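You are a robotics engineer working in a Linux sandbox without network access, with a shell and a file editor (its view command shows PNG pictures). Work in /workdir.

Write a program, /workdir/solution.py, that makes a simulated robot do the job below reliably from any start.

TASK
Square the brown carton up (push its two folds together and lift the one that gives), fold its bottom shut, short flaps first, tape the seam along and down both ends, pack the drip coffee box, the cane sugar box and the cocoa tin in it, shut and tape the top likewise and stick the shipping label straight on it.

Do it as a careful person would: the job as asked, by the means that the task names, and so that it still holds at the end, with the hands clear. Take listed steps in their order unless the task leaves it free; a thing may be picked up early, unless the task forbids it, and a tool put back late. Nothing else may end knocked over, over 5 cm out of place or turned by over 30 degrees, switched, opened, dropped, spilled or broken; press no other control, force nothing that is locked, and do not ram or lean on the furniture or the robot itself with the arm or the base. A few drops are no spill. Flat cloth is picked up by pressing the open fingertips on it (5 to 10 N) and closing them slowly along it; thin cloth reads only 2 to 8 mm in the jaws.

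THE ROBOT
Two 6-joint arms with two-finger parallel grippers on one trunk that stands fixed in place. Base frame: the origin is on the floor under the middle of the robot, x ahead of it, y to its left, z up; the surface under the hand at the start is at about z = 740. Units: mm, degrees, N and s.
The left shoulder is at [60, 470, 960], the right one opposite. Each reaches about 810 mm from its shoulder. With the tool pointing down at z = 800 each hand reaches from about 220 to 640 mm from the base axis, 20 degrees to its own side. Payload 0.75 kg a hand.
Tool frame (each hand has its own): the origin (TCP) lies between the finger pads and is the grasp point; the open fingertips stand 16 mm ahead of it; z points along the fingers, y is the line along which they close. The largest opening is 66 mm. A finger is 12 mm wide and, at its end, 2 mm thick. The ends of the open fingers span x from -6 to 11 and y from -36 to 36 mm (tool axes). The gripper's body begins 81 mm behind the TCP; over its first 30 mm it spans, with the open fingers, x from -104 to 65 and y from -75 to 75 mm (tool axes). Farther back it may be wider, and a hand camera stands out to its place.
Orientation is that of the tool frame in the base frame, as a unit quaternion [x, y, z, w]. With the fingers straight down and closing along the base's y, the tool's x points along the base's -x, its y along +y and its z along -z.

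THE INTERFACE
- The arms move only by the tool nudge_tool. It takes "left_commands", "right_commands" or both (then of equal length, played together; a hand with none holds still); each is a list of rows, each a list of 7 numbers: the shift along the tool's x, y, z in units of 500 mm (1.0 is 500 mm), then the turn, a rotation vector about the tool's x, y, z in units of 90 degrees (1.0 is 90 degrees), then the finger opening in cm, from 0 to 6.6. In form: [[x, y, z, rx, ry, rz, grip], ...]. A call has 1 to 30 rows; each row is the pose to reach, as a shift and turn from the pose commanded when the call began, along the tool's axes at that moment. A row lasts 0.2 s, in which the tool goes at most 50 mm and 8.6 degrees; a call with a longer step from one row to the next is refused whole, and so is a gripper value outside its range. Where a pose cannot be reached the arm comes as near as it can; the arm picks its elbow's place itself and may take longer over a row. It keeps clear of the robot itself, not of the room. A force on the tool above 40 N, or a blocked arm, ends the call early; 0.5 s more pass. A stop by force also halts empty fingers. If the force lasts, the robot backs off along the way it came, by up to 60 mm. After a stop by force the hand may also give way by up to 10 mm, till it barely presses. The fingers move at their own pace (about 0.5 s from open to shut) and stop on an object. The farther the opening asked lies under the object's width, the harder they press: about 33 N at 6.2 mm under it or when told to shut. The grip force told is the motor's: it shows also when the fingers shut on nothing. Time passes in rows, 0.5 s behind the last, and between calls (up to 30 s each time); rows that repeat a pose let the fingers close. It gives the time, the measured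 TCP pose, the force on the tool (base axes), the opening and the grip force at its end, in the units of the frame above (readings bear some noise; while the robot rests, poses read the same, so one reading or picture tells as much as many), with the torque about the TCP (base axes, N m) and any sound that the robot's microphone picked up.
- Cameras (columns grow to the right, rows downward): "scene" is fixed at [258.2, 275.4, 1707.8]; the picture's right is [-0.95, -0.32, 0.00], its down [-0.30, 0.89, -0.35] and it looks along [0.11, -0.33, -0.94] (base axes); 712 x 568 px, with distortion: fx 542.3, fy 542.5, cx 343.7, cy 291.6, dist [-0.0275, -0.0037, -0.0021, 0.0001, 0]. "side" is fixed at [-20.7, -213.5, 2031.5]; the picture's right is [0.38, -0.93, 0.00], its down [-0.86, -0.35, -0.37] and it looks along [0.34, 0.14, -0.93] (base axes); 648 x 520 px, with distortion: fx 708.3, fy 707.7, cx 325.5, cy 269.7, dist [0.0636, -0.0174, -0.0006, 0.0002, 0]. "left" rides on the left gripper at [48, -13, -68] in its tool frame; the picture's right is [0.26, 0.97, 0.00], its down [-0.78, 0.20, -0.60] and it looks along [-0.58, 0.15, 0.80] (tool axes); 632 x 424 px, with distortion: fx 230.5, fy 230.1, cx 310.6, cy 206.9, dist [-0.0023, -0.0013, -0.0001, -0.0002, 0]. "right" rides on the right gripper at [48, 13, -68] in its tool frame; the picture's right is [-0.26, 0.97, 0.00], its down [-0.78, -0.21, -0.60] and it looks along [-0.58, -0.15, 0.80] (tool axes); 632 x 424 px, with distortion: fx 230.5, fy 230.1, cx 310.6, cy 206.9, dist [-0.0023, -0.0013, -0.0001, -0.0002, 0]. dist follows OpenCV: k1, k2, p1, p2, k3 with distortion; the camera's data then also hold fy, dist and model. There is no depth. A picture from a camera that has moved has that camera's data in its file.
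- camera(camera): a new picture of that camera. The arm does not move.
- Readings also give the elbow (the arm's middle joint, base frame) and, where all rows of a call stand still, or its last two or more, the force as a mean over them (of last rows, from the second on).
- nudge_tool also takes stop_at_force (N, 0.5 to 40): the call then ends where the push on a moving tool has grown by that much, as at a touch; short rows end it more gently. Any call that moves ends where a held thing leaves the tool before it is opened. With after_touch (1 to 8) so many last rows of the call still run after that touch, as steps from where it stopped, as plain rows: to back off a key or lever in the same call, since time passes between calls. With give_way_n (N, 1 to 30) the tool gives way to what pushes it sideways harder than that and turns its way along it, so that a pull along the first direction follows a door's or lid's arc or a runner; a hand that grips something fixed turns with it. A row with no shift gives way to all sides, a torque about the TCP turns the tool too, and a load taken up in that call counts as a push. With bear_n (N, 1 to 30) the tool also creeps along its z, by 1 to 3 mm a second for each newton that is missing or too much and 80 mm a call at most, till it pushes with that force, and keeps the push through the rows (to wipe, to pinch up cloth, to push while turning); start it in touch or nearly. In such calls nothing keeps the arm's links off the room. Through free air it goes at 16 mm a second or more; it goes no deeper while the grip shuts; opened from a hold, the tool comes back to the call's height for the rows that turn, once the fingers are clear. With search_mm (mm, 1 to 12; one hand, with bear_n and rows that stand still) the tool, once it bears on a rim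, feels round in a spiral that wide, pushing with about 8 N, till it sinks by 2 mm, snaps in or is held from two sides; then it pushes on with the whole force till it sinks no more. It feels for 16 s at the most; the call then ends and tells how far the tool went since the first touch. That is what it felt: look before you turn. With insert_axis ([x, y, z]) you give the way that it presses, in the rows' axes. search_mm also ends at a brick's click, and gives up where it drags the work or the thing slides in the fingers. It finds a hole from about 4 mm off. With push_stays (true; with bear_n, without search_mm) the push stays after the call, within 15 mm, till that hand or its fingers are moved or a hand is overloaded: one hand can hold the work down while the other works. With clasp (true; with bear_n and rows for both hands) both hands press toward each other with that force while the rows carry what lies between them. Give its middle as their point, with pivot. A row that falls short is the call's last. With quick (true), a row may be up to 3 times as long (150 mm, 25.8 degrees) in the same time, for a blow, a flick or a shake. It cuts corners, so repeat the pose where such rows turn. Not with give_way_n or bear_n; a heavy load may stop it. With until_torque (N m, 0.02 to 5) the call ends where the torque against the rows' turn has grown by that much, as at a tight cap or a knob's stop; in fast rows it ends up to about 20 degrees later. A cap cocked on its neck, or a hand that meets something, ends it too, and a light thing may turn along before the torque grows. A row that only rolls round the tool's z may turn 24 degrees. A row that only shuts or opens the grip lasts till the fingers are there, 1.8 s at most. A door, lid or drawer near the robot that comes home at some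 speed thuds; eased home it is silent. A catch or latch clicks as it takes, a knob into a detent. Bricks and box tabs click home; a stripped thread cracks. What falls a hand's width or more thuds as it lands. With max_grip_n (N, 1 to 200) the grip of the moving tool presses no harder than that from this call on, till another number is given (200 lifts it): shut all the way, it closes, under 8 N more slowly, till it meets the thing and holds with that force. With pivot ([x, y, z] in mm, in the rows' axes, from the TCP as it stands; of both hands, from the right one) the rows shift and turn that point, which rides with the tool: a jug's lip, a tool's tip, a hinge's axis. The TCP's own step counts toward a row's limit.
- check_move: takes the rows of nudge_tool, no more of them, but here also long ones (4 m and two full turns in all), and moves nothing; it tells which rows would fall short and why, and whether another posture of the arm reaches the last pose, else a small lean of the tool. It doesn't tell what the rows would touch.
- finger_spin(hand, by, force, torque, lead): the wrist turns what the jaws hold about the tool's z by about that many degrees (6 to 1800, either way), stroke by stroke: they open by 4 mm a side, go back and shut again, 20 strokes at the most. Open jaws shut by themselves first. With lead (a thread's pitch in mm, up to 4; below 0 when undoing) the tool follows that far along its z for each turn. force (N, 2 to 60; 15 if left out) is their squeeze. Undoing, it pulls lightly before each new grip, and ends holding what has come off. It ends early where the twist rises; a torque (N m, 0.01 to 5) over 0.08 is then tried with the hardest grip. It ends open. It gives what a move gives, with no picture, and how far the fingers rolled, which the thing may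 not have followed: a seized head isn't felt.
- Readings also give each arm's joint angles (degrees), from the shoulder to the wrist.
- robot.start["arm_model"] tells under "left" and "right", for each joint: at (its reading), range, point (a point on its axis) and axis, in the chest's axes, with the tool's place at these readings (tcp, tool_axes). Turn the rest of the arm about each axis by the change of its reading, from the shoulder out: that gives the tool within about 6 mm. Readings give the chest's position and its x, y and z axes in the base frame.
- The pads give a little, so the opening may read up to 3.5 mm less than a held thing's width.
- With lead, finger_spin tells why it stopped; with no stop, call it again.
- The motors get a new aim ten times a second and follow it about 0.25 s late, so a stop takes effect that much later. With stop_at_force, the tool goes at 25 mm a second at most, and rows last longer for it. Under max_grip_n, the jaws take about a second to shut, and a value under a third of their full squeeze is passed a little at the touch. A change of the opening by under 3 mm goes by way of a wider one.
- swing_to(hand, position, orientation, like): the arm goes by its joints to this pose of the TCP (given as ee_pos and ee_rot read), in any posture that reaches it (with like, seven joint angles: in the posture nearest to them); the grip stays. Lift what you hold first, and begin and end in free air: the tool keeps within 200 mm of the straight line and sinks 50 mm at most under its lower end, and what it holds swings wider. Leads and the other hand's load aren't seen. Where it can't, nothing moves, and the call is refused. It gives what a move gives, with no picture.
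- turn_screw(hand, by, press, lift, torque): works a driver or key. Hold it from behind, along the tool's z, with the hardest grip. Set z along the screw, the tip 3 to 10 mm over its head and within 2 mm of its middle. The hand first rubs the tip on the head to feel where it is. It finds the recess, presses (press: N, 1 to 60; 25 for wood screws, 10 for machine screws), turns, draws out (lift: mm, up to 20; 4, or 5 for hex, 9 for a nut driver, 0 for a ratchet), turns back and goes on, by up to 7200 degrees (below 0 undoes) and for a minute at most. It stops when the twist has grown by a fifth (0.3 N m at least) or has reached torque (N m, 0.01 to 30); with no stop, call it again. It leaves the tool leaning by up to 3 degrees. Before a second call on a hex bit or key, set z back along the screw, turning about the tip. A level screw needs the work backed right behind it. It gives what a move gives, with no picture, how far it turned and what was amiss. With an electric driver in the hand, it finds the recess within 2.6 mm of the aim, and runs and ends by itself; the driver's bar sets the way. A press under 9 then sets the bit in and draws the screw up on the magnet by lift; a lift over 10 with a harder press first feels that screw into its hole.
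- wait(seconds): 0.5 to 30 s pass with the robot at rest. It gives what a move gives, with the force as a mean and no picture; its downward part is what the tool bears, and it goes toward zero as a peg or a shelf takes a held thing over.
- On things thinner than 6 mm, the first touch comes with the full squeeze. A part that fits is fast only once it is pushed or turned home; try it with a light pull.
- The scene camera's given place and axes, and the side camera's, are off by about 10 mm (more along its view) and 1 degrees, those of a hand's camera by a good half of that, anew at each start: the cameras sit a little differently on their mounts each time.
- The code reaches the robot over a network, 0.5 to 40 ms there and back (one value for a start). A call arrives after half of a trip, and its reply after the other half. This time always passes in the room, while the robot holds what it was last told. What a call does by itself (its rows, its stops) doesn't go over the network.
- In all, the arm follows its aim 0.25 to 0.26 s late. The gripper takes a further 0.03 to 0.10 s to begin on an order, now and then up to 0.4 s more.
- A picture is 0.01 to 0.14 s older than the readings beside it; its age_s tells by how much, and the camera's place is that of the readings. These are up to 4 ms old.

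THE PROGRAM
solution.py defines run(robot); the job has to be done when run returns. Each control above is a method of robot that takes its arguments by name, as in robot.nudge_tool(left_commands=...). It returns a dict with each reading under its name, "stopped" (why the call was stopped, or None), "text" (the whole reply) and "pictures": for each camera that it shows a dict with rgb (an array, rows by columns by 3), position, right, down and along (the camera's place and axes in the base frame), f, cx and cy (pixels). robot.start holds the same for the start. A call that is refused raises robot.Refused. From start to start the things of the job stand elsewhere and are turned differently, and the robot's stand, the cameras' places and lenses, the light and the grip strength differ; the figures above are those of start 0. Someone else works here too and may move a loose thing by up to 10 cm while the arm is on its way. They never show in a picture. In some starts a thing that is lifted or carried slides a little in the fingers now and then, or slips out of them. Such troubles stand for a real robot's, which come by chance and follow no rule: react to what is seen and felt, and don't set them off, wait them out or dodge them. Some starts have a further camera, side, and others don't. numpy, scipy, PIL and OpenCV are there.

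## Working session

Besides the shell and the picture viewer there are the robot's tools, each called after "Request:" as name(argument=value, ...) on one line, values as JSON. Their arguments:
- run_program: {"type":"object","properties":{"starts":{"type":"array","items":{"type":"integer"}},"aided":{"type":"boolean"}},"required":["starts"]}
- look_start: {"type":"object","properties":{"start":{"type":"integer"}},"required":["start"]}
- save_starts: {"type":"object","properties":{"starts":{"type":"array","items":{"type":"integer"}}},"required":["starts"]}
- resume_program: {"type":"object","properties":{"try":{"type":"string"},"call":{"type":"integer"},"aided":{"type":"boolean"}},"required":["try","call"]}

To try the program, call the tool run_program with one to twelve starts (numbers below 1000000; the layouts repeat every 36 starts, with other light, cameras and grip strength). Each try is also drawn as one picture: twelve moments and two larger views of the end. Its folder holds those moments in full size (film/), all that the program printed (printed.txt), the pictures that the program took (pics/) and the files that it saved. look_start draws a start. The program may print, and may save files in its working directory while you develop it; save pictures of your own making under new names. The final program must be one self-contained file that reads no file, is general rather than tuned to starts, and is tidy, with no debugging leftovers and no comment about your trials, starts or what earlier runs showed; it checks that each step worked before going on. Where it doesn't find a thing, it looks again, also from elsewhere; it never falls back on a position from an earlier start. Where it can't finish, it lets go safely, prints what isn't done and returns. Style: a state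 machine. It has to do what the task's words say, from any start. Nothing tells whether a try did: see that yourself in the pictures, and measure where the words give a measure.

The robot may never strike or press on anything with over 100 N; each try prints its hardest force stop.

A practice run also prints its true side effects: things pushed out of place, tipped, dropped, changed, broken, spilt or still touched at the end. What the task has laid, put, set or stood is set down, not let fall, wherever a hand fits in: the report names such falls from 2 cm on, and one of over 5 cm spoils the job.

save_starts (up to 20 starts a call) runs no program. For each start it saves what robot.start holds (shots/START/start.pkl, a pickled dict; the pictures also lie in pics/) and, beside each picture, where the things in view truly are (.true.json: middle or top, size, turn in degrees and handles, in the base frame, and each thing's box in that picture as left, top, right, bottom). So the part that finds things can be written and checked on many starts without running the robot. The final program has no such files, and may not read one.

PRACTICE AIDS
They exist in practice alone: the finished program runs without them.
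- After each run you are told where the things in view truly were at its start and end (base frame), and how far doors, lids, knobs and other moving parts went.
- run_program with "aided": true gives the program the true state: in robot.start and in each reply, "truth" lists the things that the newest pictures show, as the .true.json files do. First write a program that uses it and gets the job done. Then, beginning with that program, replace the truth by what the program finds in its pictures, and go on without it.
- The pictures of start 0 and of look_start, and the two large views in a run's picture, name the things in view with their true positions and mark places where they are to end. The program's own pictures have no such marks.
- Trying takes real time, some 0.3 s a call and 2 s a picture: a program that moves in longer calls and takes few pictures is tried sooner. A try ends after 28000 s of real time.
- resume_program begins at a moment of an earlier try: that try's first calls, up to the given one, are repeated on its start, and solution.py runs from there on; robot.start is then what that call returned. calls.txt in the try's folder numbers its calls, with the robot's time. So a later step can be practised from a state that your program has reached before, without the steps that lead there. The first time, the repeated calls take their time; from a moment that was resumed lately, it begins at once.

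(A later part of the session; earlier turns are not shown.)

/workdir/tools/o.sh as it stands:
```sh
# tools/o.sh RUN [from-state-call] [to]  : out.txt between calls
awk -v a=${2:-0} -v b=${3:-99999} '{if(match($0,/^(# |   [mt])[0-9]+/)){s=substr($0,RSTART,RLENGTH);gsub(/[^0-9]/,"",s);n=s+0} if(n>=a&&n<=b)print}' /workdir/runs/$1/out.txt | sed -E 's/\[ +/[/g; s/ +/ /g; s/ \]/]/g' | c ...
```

```bash
cd /workdir && W=150 tools/o.sh 073_start52 390 425 | head -60; ls runs/073_start52 | tr '\n' ' '; cat src/f_folding.py
```

```text
 m390 l [375 -14 971] e[0 0 1] F[5 -7 2] g66 btf=-24 ftf=-26 ltf=-27 rtf=-30
# 390 check_packing t=631 real=1191
 = in carton drip coffee box True [-45. -2. 768.] yaw 2
# 393 pack t=633 real=1196
 enter 393 left room 12 option [0] [30 -13 140 -14 39 39]
 m396 l [319 354 818] e[0 -1 1] F[-2 1 0] g66 ftf=-26 ltf=-27
 find [398] yellow q 0.99 [339.3 359.3 0.5] 0.0s
 find [398] yellow q 0.73 [303.3 354.7 0.5] 0.2s
 = cane sugar box [339.3 359.3] err [0.3 4.3] -1
 m399 l [365 359 781] e[-2 0 1] F[-3 0 1] g62 ftf=-26 ltf=-27
 m400 l [365 361 756] e[-2 1 0] F[1 -1 2] g62 ftf=-26 ltf=-27
 m401 l [365 361 755] e[-2 1 -1] F[1 -1 5] g42 ftf=-26 ltf=-27
 STOP 402 in row 7 (left hand): the held thing left the tool; the commanded pose is now the measured o
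 m402 l [368 358 873] e[0 0 0] F[1 -1 2] g0 ftf=-26 ltf=-27
!! pack: stopped in row 7 (left hand): the held thing left the tool; the commanded pose is now the measured one
# 403 check_packing t=647 real=1213
 m405 l [336 35 1006] e[-2 -1 1] F[0 0 0] g66 btf=-24 ftf=-26 ltf=-27 rtf=-30
 = in carton cane sugar box True [-318. 206. 755.] yaw 53
# 413 pack t=656 real=1230
 enter 413 left room 11 option [0] [28 -1 131 0 19 0]
 m416 l [408 281 820] e[-1 0 1] F[-3 2 1] g66 ftf=-26 ltf=-27
 find [418] red q 0.98 [441.7 265.9 -0.] 0.0s
 find [418] red q 0.58 [438. 266.1 85.4] 0.3s
 = cocoa tin [441.7 265.9] err [0.7 2.9] -0
 m419 l [441 267 790] e[0 1 0] F[-3 1 2] g66 ftf=-26 ltf=-27
 m420 l [441 267 766] e[-1 2 0] F[1 0 2] g66 ftf=-26 ltf=-27
 m421 l [442 269 766] e[0 3 0] F[-2 1 4] g53 ftf=-26 ltf=-27
 m422 l [401 -51 967] e[-3 0 -1] F[-4 5 -2] g53 btf=-24 ftf=-26 ltf=-27 rtf=-30
 find [425] card q 0.89 [374.1 -14.6 -51.5 0. -28.7 -31.3 -24.8 -25.7] 0.1s
 = carton [374.1 -14.6 -51.4] flaps [-29 -31 -25 -26] err [-2.4 3.5] 0.2 z 792 btf=-24 ftf=-26 ltf=-27 rtf=-30
calls.txt film.png grips.pkl log.pkl out.txt printed.txt see_0005.jpg see_0009.jpg see_0012.jpg see_0016.jpg see_0020.jpg see_0024.jpg see_0028.jpg see_0033.jpg see_0037.jpg see_0041.jpg see_0045.jpg see_0049.jpg see_0053.jpg see_0056.jpg see_0059.jpg see_0062.jpg see_0066.jpg see_0073.jpg see_0078.jpg see_0090.jpg see_0102.jpg see_0108.jpg see_0120.jpg see_0127.jpg see_0134.jpg see_0138.jpg see_0162.jpg see_0167.jpg see_0172.jpg see_0185.jpg see_0189.jpg see_0194.jpg see_0218.jpg see_0223.jpg see_0230.jpg see_0234.jpg see_0245.jpg see_0250.jpg see_0267.jpg see_0292.jpg see_0319.jpg see_0324.jpg see_0327.jpg see_0339.jpg see_0354.jpg see_0357.jpg see_0361.jpg see_0377.jpg see_0385.jpg see_0398.jpg see_0418.jpg see_0425.jpg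 see_0436.jpg see_0439.jpg see_0443.jpg see_0467.jpg see_0472.jpg see_0479.jpg see_0483.jpg see_0493.jpg see_0498.jpg see_0513.jpg see_0538.jpg see_0566.jpg see_0571.jpg see_0574.jpg see_0584.jpg see_0587.jpg see_0591.jpg see_0596.jpg see_0608.jpg see_0612.jpg see_0616.jpg see_0618.jpg see_0626.jpg see_0671.jpg see_0675.jpg see_0678.jpg solution.py state_0.pkl state_116.pkl state_134.pkl state_157.pkl state_181.pkl state_214.pkl state_223.pkl state_230.pkl state_314.pkl state_319.pkl state_334.pkl state_350.pkl state_371.pkl state_390.pkl state_393.pkl state_403.pkl state_413.pkl state_430.pkl state_433.pkl state_463.pkl state_472.pkl state_479.pkl state_56.pkl state_561.pkl state_566.pkl state_581.pkl state_666.pkl state_73.pkl state_86.pkl state_98.pkl # ------------------------------------------------------------------------------- handling the carton

def drag_flat(hands, start, end):
    """Drag the flat carton over the table under the right hand's fingertips."""
    arm, twist, down = hands.right, wrap(end.heading - start.heading, 180), -10 * Z
    places = [start.origin, end.origin]
    if norm(end.origin - start.origin) < 4 * abs(twist):
        places.insert(1, (start.origin + end.origin) / 2 + start.v * np.sign(400 - start.origin[0] or 1) * 35)
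    drags = [3 * unit(b - a) for a, b in itertools.pairwise(places)]

    def path(pitch):
        def on(k, height, push=NONE):
            heading = heading_of((start.origin + end.origin) / 2 - arm.shoulder) + twist * (k / len(drags) - 0.5)
            return arm.pose(places[k] + (TABLE + 10 + height) * Z, pitch, heading, 0, OPEN, push, LOWER_EDGE)

        last = len(drags)
        dragging = [on(k + j, 0, drag + down) for k, drag in enumerate(drags) for j in (0, 1)]
        return [on(0, 90), on(0, 12), on(0, 0, down), *dragging, on(last, 0, down), on(last, 12), on(last, 90)]

    arm.tip = LOWER_EDGE
    poses = hands.enter(arm, [path(pitch) for pitch in (80, 65, 50, 38, 28)])
    for leg, step in ((poses[:2], 20), (poses[2:-1], 9), (poses[-1:], 20)):
        hands.move(right=leg, step=step)


def spring_open(hands, flat, arrived):
    """Push the flat carton's two folds together and lift the right one. Returns the crease that stays on the table."""
    left, right = hands.arms
    u = flat.u

    def at_folds(left_u, left_z, right_u, right_z, push=0):
        return (left.pose(flat.at(left_u, 0, left_z), 68, flat.heading, 0, 0, push * (u - Z / 5), LOWER_EDGE),
                right.pose(flat.at(right_u, 0, right_z), 58, flat.heading + 180, 0, 0, -push * u, LOWER_EDGE))

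    left.tip = right.tip = LOWER_EDGE
    for arm, over, down in zip(hands.arms, at_folds(-194, 830, 200, 830), at_folds(-194, 752, 200, 752)):
        hands.enter(arm, [[over, down]])
    arrived()
    hands.move(*at_folds(-194, 752, 200, 752))
    hands.feel_down(left, right)
    low, high = hands.tip(left)[2] - 3, hands.tip(right)[2] + 1.5
    hands.move(*at_folds(-194, low, 200, high))
    hands.move(*at_folds(-186, low, 180, high), step=6)
    near, far = ((hands.tip(arm) - flat.origin) @ u for arm in hands.arms)
    hands.move(*at_folds(near, low, far, high, 21))
    hands.move(*at_folds(near, low, far - 4, high + 24, 21), step=4)
    if (hands.tip(right) - hands.tip(left)) @ u < 335:
        raise Setback("a fingertip slipped off a fold")
    return flat.at(34, 0, low + 5.5)


def bend_over(hands, crease, heading, start):
    """With a fingertip at each fold, open the carton far past square, so that it springs back to square."""
    left, right = hands.arms
    u, most = toward(heading), 135

    def squeeze(angle, lift, left_pitch, right_pitch, push):
        (ca, sa), (cb, sb) = cos_sin(lift), cos_sin(angle - lift)
        a, b = crease + 210 * (sa * Z - ca * u), crease + 150 * (sb * Z + cb * u)
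        along, outside = unit(b - a), 1 + min(angle, 90) / 30
        return (left.pose(a - outside * along, left_pitch, heading, 0, 0, push * along, UPPER_EDGE),
                right.pose(b + outside * along, right_pitch, heading + 180, 0, 0, -push * along, UPPER_EDGE))

    left.tip = right.tip = UPPER_EDGE
    there = [squeeze(t, ramp(t, (50, 0), (most, 40)), ramp(t, (15, 68), (60, 45), (most, 15)), ramp(t, (30, 58), (most, 30)),
                     ramp(t, (10, 17), (25, 12), (45, 10), (90, 5), (most, 4))) for t in np.arange(start + 4, most + 1, 4)]
    back = [squeeze(t, ramp(t, (94, 0), (most, 40)), ramp(t, (100, 42), (most, 15)), 30, ramp(t, (90, 0), (most, 4)))
            for t in range(most - 4, 89, -4)]
    if start > 20:
        for arm, pose, side in zip(hands.arms, there[0], (-u, u)):
            outside = pose.pushing(NONE).shifted(20 * side + 4 * Z)
            hands.enter(arm, [[outside.shifted(90 * Z), outside]])
        hands.move(*(arm.goal.shifted(-90 * Z) for arm in hands.arms))
        hands.move(*there[0], step=6)
    for first in range(0, len(there), 5):
        hands.move(*zip(*there[first:first + 5]), step=30)
    hands.wait(5)
    hands.move(*zip(*back), step=30)
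    hands.move(left.goal.pushing(NONE).shifted(25 * Z - 40 * u), right.goal.pushing(NONE).shifted(50 * u), step=10)
    hands.move(left.goal.shifted(130 * Z - 30 * u), right.goal.shifted(60 * Z + 30 * u), step=30)


def clasp_path(arm, keys, roll):
    """One hand's way while the carton is carried between the open fingertips of both. A key holds the carton's
    middle (x, y, z), its heading, how far it is turned about its length, and the hand's pitch."""
    side, held = -arm.sign, []
    for *middle, heading, turned, pitch in [keys[0], *between(keys, lambda d: max(norm(d[:3]) / 20, *abs(d[3:]) / 5))]:
        inward, co = side * toward(heading), cos_sin(side * turned + roll)[0]
        R = pitched(heading_of(inward), 0, side * turned + roll) @ turn(pitch * co / max(co * co, 0.5) * Y)
        held.append(Pose(vec(*middle) - 111 * inward - R @ TIP, R, OPEN, 13 * inward))
    (first, into), (last, out) = ((pose.pushing(NONE), unit(pose.push)) for pose in (held[0], held[-1]))
    return [first.shifted(70 * Z - 32 * into), first.shifted(-30 * into), first, *held,
            last, last.shifted(-25 * out), last.shifted(200 * Z - 35 * out)]


def plan_clasp(hands, options):
    """Both hands' plans for the best option; an option holds the keys and the rolls that the hands may begin with."""
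    return max(([hands.plan(arm, [clasp_path(arm, keys, roll) for roll in rolls]) for arm in hands.arms]
                for keys, rolls in options), key=lambda pair: min(plan.merit for plan in pair))


def clasp_and_carry(hands, plans, arrived):
    """Carry the carton by its end walls."""
    hands.left.tip = hands.right.tip = TIP
    left, right = (hands.enter(arm, [plan.path] if plan.path else []) for arm, plan in zip(hands.arms, plans))
    arrived()
    for k in (1, 2, 3):
        hands.move(left[k], right[k], step=15)
        if max(hands.lag(arm)[2] for arm in hands.arms) > 20:
            raise Setback("a hand did not get down beside the carton")
    for first in range(4, len(left) - 3, 12):
        hands.move(left[first:min(first + 12, len(left) - 3)], right[first:min(first + 12, len(left) - 3)], step=30)
        if norm(hands.tip(hands.right) - hands.tip(hands.left)) < 185:
            raise Setback("the carton slipped from the hands")
    for k in (-3, -2, -1):
        hands.move(left[k], right[k], step=15 if k < -1 else 30)


def both_ends(hands, box, script, arrived):
    """Let each hand work on its end of the carton. script(pose, end, flip) gives the legs of a hand's way, each with
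    the time to wait after it; pose is the arm's, with its heading set; flip is the roll that the hand works at."""
    chosen = []
    for arm, end, heading in ((hands.left, -1, None), (hands.right, 1, box.heading + 168)):
        def pose(point, pitch, roll, grip, push=NONE, tip=TIP, arm=arm, heading=heading):
            return arm.pose(point, pitch, heading, roll, grip, push, tip)

        arm.tip = TIP
        scripts = [script(pose, end, flip) for flip in (0, 180)]
        paths = [[pose for leg, _ in legs for pose in leg] for legs in scripts]
        path = hands.enter(arm, paths)
        chosen.append(scripts[path is paths[1]])
    arrived()
    for (left, dwell), (right, _) in zip(*chosen):
        hands.move(left, right, step=15)
        if dwell:
            hands.wait(dwell)


def splay_flaps(hands, box, flaps, arrived):
    """Bend all four upper flaps outward; box is at the height of the short flaps' creases."""
    def script(pose, end, flip):
        def bend(out, half, pitches, leaning):
            def on(angle, off=0):
                co, si = cos_sin(angle)
                normal = out * co + Z * si
                point = box.origin + out * (half - 56 * si) + Z * (6 + 56 * co) - normal * (4 + off)
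                push = normal * np.clip(-angle / 8, 0, 3.5) * (off == 0)
                return pose(point, ramp(angle, (-55, pitches[0]), (0, pitches[1])), flip, 0, push)

            start = max(leaning, 0)
            above = on(start, 18).shifted(55 * Z)
            return [([above.shifted(20 * Z + 80 * end * box.u * (half == HALF_WIDTH)), above], 0),
                    ([on(start, 18), on(start)], 0),
                    ([on(t) for t in np.linspace(start, -55, 14)], 3),
                    ([on(-27, 3), on(-5, 12), on(-5, 12).shifted(70 * Z)], 0)]

        return (bend(-end * box.v, HALF_WIDTH, (62, 62), max(flaps[2:]))
                + bend(end * box.u, HALF_LENGTH, (58, 72), max(flaps[:2])))

    both_ends(hands, box, script, arrived)


def fold_flaps(hands, box, flaps, deepest, arrived):
    """Crease the short flaps in; then, with one finger holding a short flap down, roll the other finger over a long
    flap; then crease the long flaps. They spring back partly and hold the short ones under them."""
    start, lane = min(*flaps[:2], 0), (68 if max(flaps[2:]) < -10 else 44)

    def script(pose, end, flip):
        out = -end * box.v

        def short(angle, off=0):
            co, si = cos_sin(angle)
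            normal = end * box.u * co + Z * si
            return pose(box.at(end * (HALF_LENGTH - 48 * si), 0, 48 * co) + normal * (3 + off),
                        ramp(angle, (-30, 22), (0, 28), (90, 40), (114, 48)), flip, 40,
                        -normal * min(4, (angle - start) / 20) * (off == 0))

        def inner(u, z, roll, down=0, inward=0, v=25):
            return pose(box.at(end * u, -end * v, z), 31, flip + roll, OPEN, -down * Z - inward * out,
                        TIP + (34 if flip else -34) * Y)

        def pinch(u, inner_v, angle, radius, down, inward):
            co, si = cos_sin(angle)
            outer_v, outer_z = HALF_WIDTH - radius * si + 2 * co, 3.5 + radius * co + 2 * si
            across, up = outer_v - inner_v, (outer_z + 3) / cos_sin(31)[0]
            return pose(box.at(end * u, -end * (inner_v + outer_v) / 2, (outer_z - 3) / 2), 31,
                        flip + math.degrees(math.atan2(up, across)), min(math.hypot(across, up) - 3, OPEN),
                        -down * Z - inward * out)

        def long(angle, off=0):
            co, si = cos_sin(angle)
            normal, radius = out * co + Z * si, ramp(angle, (30, 58), (90, 48))
            return pose(box.at(end * 25, -end * (HALF_WIDTH - radius * si), 3.5 + radius * co) + normal * (3 + off), 52,
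                        flip, 0, -normal * ramp(angle, (25, 1), (60, 5.5), (90, 8)) * (off == 0))

        rolling = [inner(70, -3, roll, ramp(roll, (30, 2), (78, 3.5)), ramp(roll, (30, 0), (50, 2.8), (78, 3.6)))
                   for roll in np.linspace(21, 78, 11)]
        pinching = [pinch(*key) for key in between([(53, 25, 38, 64, 4, 3.6), (56, 22, 52, 60, 5, 3.3),
                                                    (58, 18, 66, 58, 5, 3)], lambda change: 3)]
        return [([short(start, 35).shifted(70 * Z), short(start, 35)], 0), ([short(start, 3)], 0),
                ([short(t) for t in np.linspace(start + 5, deepest, 14)], 4),
                ([short(t, 1) for t in (100, 90, 75, 60)], 0),
                ([pose(box.at(end * 140, 0, 50), 31, flip, OPEN), inner(150, 50, 10, v=lane)], 0),
                ([inner(70, 45, 10, v=lane - 2)], 0),
                ([inner(70, 20, 10, v=lane / 2 + 14), inner(70, -3, 15, 2, lane > 50)], 0),
                (rolling[:5], 0), (rolling[5:], 0), (pinching[:3], 0), (pinching[3:], 8),
                ([inner(70, -3, 88, 2, 2)], 0), ([inner(100, 20, 85)], 0),
                ([inner(150, 55, 60), inner(150, 110, 0), long(25, 25).shifted(50 * Z)], 0), ([long(25, 18)], 0),
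                ([long(t) for t in np.linspace(25, 90, 14)], 8), ([long(90, 20), long(90, 70)], 0)]

    both_ends(hands, box, script, arrived)


def hold_shut(hands, box):
    """Press both long flaps down, with one of the left hand's fingertips on each."""
    arm = hands.left
    arm.tip = TIP
    path = hands.enter(arm, [[arm.pose(box.at(-40, 0, z), 45, push=-push * Z) for z, push in ((85, 0), (35, 2), (8, 7))]])
    for pose in path:
        hands.move(left=pose, step=8)
```

```bash
cd /workdir; grep -h -B0 -A1 "meet the robot" runs/0[5-7]*/out.txt | grep '^  m' | sed -E 's/\[ +/[/g; s/ +/ /g' | cut -c1-120 | head -40; grep -l "meet the robot" runs/0[5-7]*/out.txt; cat dev/harness.py
```

```text
runs/060_start16/out.txt
runs/072_start27/out.txt
runs/073_start27/out.txt
runs/073_start52/out.txt


# ======== development harness (not part of the final program)
import os, pickle, builtins, time, traceback
np.set_printoptions(precision=1, suppress=True, linewidth=200)
_out = open('out.txt', 'a', buffering=1) if 'runs' in os.getcwd() else None
def log(*a, **k): builtins.print(*a, file=_out, **k)
def print(*a, **k): log('!!', *a, **k); _out and builtins.print(*a, **k)
class Spy:
    def __init__(s, robot, n=0):
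        s.r, s.n, s.start, s.Refused, s.T, s.now, s.log, s.t = robot, n, robot.start, robot.Refused, {}, {}, [], 0; s.note(robot.start)
    def note(s, r):
        t = r.get('truth') or []; s.now = {x['name']: x for x in (t['things'] if isinstance(t, dict) else t)}
        for k, x in s.now.items():
            if k in s.T and 'centre' in x and (k == 'brown carton' or 'carton' not in k) and k != 'leaflet' and (d := norm(vec(*x['centre']) - s.T[k]['centre'])) > 25 and min(norm(vec(*r.get(a + '_ee_pos', (0, 0, 0))) - x['centre']) for a in ('left', 'right')) > (60 if 'gun' not in k and 'carton' not in k else 230) and 'left_ee_pos' in r: log(f'  MOVED {s.n}', k, np.round(s.T[k]['centre']), '->', np.round(x['centre']))
        s.T.update(s.now); s.t = r.get('time', s.t)
    def __getattr__(s, name):
        if name.startswith('__'): raise AttributeError(name)
        def call(**k):
            s.n += 1
            try: r = getattr(s.r, name)(**k)
            except s.Refused as e: log(f'  REFUSED {s.n}', str(e)[:150]); raise
            s.note(r); s.log.append((s.n, name, {k: v for k, v in r.items() if k != 'pictures'}))
            for l in r['text'].split('\n'):
                if 'out of reach' in l: log(f'  SHORT {s.n}', l[:5], l[50:190])
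                if l.startswith('stopped'): log(f'  STOP {s.n}', l[8:100])
                if l.startswith('heard') and re.sub('rip|snap|[, ]', '', l[6:]): log(f'  SOUND {s.n}', l[6:80])
            return r
        return call
SPY = JOB = None
def flapstate():
    return ' '.join(f"{''.join(w[0] for w in n.split()[2:])}={t['now']:.0f}" for n, t in sorted(SPY.now.items()) if 'now' in t and 'carton' in n and abs(t['now']) > 2.5 and abs(t['now'] - 90) > 1.5 and 'back wall' not in n and 'right wall' not in n)
def true_carton():
    T = SPY.T
    try:
        p, q = vec(*T['brown carton back wall']['pivot']), vec(*T['brown carton left wall']['pivot']); u = unit(p - q)
        v = unit(q - vec(*T['brown carton left wall']['centre']) - 1.75 * u); return np.r_[(p + q) / 2 - 75 * v, heading_of(u)]
    except KeyError: return np.zeros(4)
def hook(owner, name):
    def deco(f):
        old = owner[name] if isinstance(owner, dict) else getattr(owner, name)
        def new(*a, **k): return f(old, *a, **k)
        owner.__setitem__(name, new) if isinstance(owner, dict) else setattr(owner, name, new)
    return deco
@hook(Hands, 'move')
def _(old, s, left=None, right=None, **k):
    try: old(s, left, right, **k)
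    finally:
        log(f'   m{SPY.n}', *[f"{a.name[0]} {s.tip(a).round().astype(int)} e{s.lag(a).round().astype(int)} F{np.round(s.reading[a.name+'_contact_force']).astype(int)} g{s.gap(a):.0f}" + (f" D{d:.0f}" if (d := norm(a.order.p - s.reading[a.name+'_ee_pos'])) > 45 else '')
                            for a, p in zip(s.arms, (left, right)) if p is not None], flapstate())
@hook(Hands, 'enter')
def _(old, s, arm, paths, touching=('carton',)):
    p = s.plan(arm, paths, touching); log(f'  enter {SPY.n} {arm.name} room {p.room:.0f} option', [k for k, x in enumerate(paths) if x is p.path], None if p.q is None else p.q.round().astype(int))
    return old(s, arm, paths, touching)
PICS = []
@hook(Eyes, 'shoot')
def _(old, s, camera):
    r = old(s, camera); r[0]['n'] = SPY.n; return r
@hook(Picture, '__init__')
def _(old, s, shot, *a): old(s, shot, *a); s.n = shot.get('n', 0); PICS.append((s.n, s.p, s.R))
@hook(Picture, 'remounted')
def _(old, s, *a): old(s, *a); PICS.append((s.n, s.p, s.R)); return s
def overlay(shape, r, pictures):
    for k, p in enumerate(pictures):
        f = f'see_{p.n:04d}.jpg'; im = cv2.imread(f) if os.path.exists(f) else np.clip(p.rgb - 4, 0, 255).astype('u1')[..., ::-1].copy()
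        for q in p.silhouette(shape.hulls(r.x), None if r.nudges is None else r.nudges[k]):
            cv2.polylines(im, [(np.clip(q, -2000, 2000) * 16).round().astype('i4')], True, (0, 255, 0) if r.quality > .6 else (0, 0, 255), 1, cv2.LINE_AA, 4)
        cv2.imwrite(f, im)
@hook(globals(), 'find')
def _(old, shape, expected, pictures, *a):
    t = time.process_time(); r = old(shape, expected, pictures, *a); overlay(shape, r, pictures)
    log(f'  find {[p.n for p in pictures]} {shape.colour} q {r.quality:.2f}', r.x, f'{time.process_time() - t:.1f}s'); return r
@hook(globals(), 'fit')
def _(old, shape, guess, pictures, cov=None):
    r = old(shape, guess, pictures, cov)
    if cov is not None or shape.spread[0] < 10: overlay(shape, r, pictures); log(f'  fit {[p.n for p in pictures]} q {r.quality:.2f}', r.x)
    return r
@hook(Eyes, 'calibrate')
def _(old, s, flat):
    x = old(s, flat)
    for a in s.hands.arms: log('  cal', a.name, a.zero, a.mount)
    return x
@hook(Scene, 'see_flat')
def _(old, s, *a):
    r = old(s, *a); t = SPY.T.get('brown carton back wall')
    if t: u = unit((vec(*t['pivot']) - SPY.T['brown carton left wall']['pivot']) * LEVEL); log('  = flat', s.carton, 'err', s.carton - np.r_[(t['pivot'] - 180 * u)[:2], heading_of(u)])
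    return r
@hook(Scene, 'see_carton')
def _(old, s, *a):
    r = old(s, *a); t = true_carton(); log('  = carton', s.carton, 'flaps', np.round(s.flaps).astype(int), *(['err', s.carton[:2] - t[:2], '%.1f' % wrap(s.carton[2] - t[3], 180), 'z %.0f' % t[2], flapstate()] if SPY.T else [])); return r
@hook(Scene, 'see_good')
def _(old, s, name, *a):
    old(s, name, *a); t = SPY.T.get(name); g = s.goods[name]
    if t: log('  =', name, g.origin[:2], 'err', g.origin[:2] - t['centre'][:2], '%.0f' % wrap(g.heading - t['yaw'], 1 if 'tin' in name else 180))
@hook(Scene, 'see_label')
def _(old, s, *a):
    old(s, *a); t = SPY.T.get('shipping label'); g = s.label
    if t: log('  = label', g.origin[:2], 'err', g.origin[:2] - t['centre'][:2], '%.1f' % wrap(g.heading - t['yaw'] - 90, 180))
@hook(Scene, 'see_gun_pose')
def _(old, s):
    r = old(s); t = SPY.T.get('red tape gun'); log('  = pose', r, s.gun.origin[:2], round(s.gun.heading), *(['true', t['handles'][0], t['yaw'], t['tilt']] if t else [])); return r
@hook(Scene, 'see_gun')
def _(old, s, *a):
    old(s, *a); t = SPY.T.get('red tape gun'); g = s.gun
    if t: log('  = gun', g.origin[:2], 'err', (g.at(230.5 - 197, 0) - Frame(*t['centre'][:2], t['yaw']).at(141.5 - 197, 33 - 50.5))[:2], '%.1f' % wrap(g.heading - t['yaw']))
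def true_roller(s):
    g = SPY.now.get('red tape gun')
    if not g: return ''
    from scipy.optimize import least_squares
    c, h = vec(*g['centre']), vec(*g['handles'][0]); G0 = s.hands.where(s.arm).R @ GUN_GRIP[1].T
    G = turn(least_squares(lambda x: np.r_[c + turn(x) @ G0 @ vec(-93.3, -17.2, 0) - h, 100 * ((turn(x) @ G0)[:, 2] @ G0[:, 1])], np.zeros(3)).x) @ G0
    t = true_carton(); u = toward(s.box.heading + wrap(t[3] - s.box.heading, 180)); o = c + G @ vec(141.5, -50.5, 0) - t[:3] - 52 * Z
    return 'true %.0f %.0f v %.0f psi %.0f' % (-o @ u, o[2], o @ np.cross(Z, u), math.degrees(math.atan2(-G[2, 0], G[:, 0] @ u)))
@hook(TapeRun, 'go')
def _(old, s, *keys, **k):
    n = len(s.hands.sounds); r = old(s, *keys, **k); log(f'   t{SPY.n}', true_roller(s), 'est %.0f %.0f' % tuple(s.place), 'want', *np.round(s.key).astype(int), 'gap %.1f' % s.hands.gap(s.arm), *s.hands.sounds[n:]); return r
@hook(Scene, 'see_tape')
def _(old, s):
    r = old(s); log('  = tape', *(f'{100 * x:.0f}' for x in r)); return r
@hook(Scene, 'in_carton')
def _(old, s, name):
    r = old(s, name); t = SPY.T.get(name); b = s.creases; c = true_carton(); log('  = in carton', name, r, *([np.round([(t['centre'] - c[:3]) @ b.u, (t['centre'] - c[:3]) @ b.v, t['centre'][2]]), 'yaw %.0f' % wrap(t['yaw'] - c[3], 180)] if t else [])); return r
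@hook(globals(), 'measure_grip')
def _(old, eyes, grip, spread):
    r = old(eyes, grip, spread); GRIPS.append((SPY.n, grip, r, eyes.hands.where(eyes.hands.right)[:2], SPY.now.get('red tape gun'))); return r
GRIPS = []
@hook(Job, 'advance')
def _(old, s):
    robot, s.hands.robot = s.hands.robot, None
    pickle.dump((plain(s), SPY.T), open(f'state_{SPY.n}.pkl', 'wb')); s.hands.robot = robot
    log(f'# {SPY.n} {s.state} t={SPY.t:.0f} real={time.time() - T0:.0f}')
    if s.state in STOP: s.state = None; s.todo = []; return
    old(s)
def plain(o, seen=None):
    """classes of this file by name, so that a later version can load them"""
    if isinstance(o, tuple) and hasattr(o, '_fields'): return ('@nt', type(o).__name__, [plain(x) for x in o])
    if isinstance(o, Eyes): return ('@eyes', o.bare, o.slack is CAMERA_SLACK)
    if isinstance(o, Hands): return ('@hands', [plain(a) for a in o.arms], plain(o.blocks), {k: v for k, v in o.reading.items() if k != 'pictures'})
    if isinstance(o, (Job, Arm, Frame)): return ('@', type(o).__name__, plain(o.__dict__))
    if isinstance(o, Scene): return {k: plain(v) for k, v in o.__dict__.items() if k not in ('hands', 'eyes', 'outline')} | dict(outline=o.outline and o.outline.x)
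    if isinstance(o, Counter): return o
    if isinstance(o, dict): return {k: plain(v) for k, v in o.items()}
    if isinstance(o, list): return [plain(x) for x in o]
    return o
def revive(o):
    if isinstance(o, tuple) and o and isinstance(o[0], str) and o[0] == '@nt': return globals()[o[1]](*map(revive, o[2]))
    if isinstance(o, tuple) and o and isinstance(o[0], str) and o[0] == '@': x = object.__new__(globals()[o[1]]); x.__dict__.update(revive(o[2])); return x
    if isinstance(o, Counter): return o
    if isinstance(o, dict): return {k: revive(v) for k, v in o.items()}
    if isinstance(o, list): return [revive(x) for x in o]
    return o
STOP = (); RESUME = None; STATE = None; T0 = time.time()
def run(robot):
    global SPY, JOB
    SPY = Spy(robot, RESUME[1] if RESUME else 0); JOB = job = Job(SPY)
    if RESUME:
        d, T = pickle.load(open(f'/workdir/runs/{RESUME[0]}/state_{RESUME[1]}.pkl', 'rb')); d = d[2]; h, e = d.pop('hands'), d.pop('eyes'); SPY.T = {**T, **SPY.T}
        job.scene.__dict__.update(revive(d.pop('scene'))); job.__dict__.update(revive(d)); job.eyes.bare = e[1]; x = job.scene.outline; job.scene.outline = None if x is None else Sighting({3: FLAT_CARTON, 4: TUBE, 8: standing_carton(False), 12: standing_carton(True)}[len(x)], x, 1, None); job.eyes.slack = CAMERA_SLACK if e[2] else LOOSE_CAMERA_SLACK
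        for a, b in zip(job.hands.arms, revive(h[1])): a.__dict__.update(b.__dict__)
        job.hands.blocks = revive(h[2]); job.hands.reading = {**h[3], **job.hands.reading}; job.state = STATE or job.state; job.setbacks.clear()
    try: job.run()
    except Exception: log(traceback.format_exc()); raise
    finally: log(f'# {SPY.n} end t={SPY.t:.0f} real={time.time() - T0:.0f}'); pickle.dump((SPY.log, PICS), open('log.pkl', 'wb')); pickle.dump(GRIPS, open('grips.pkl', 'wb'))
```

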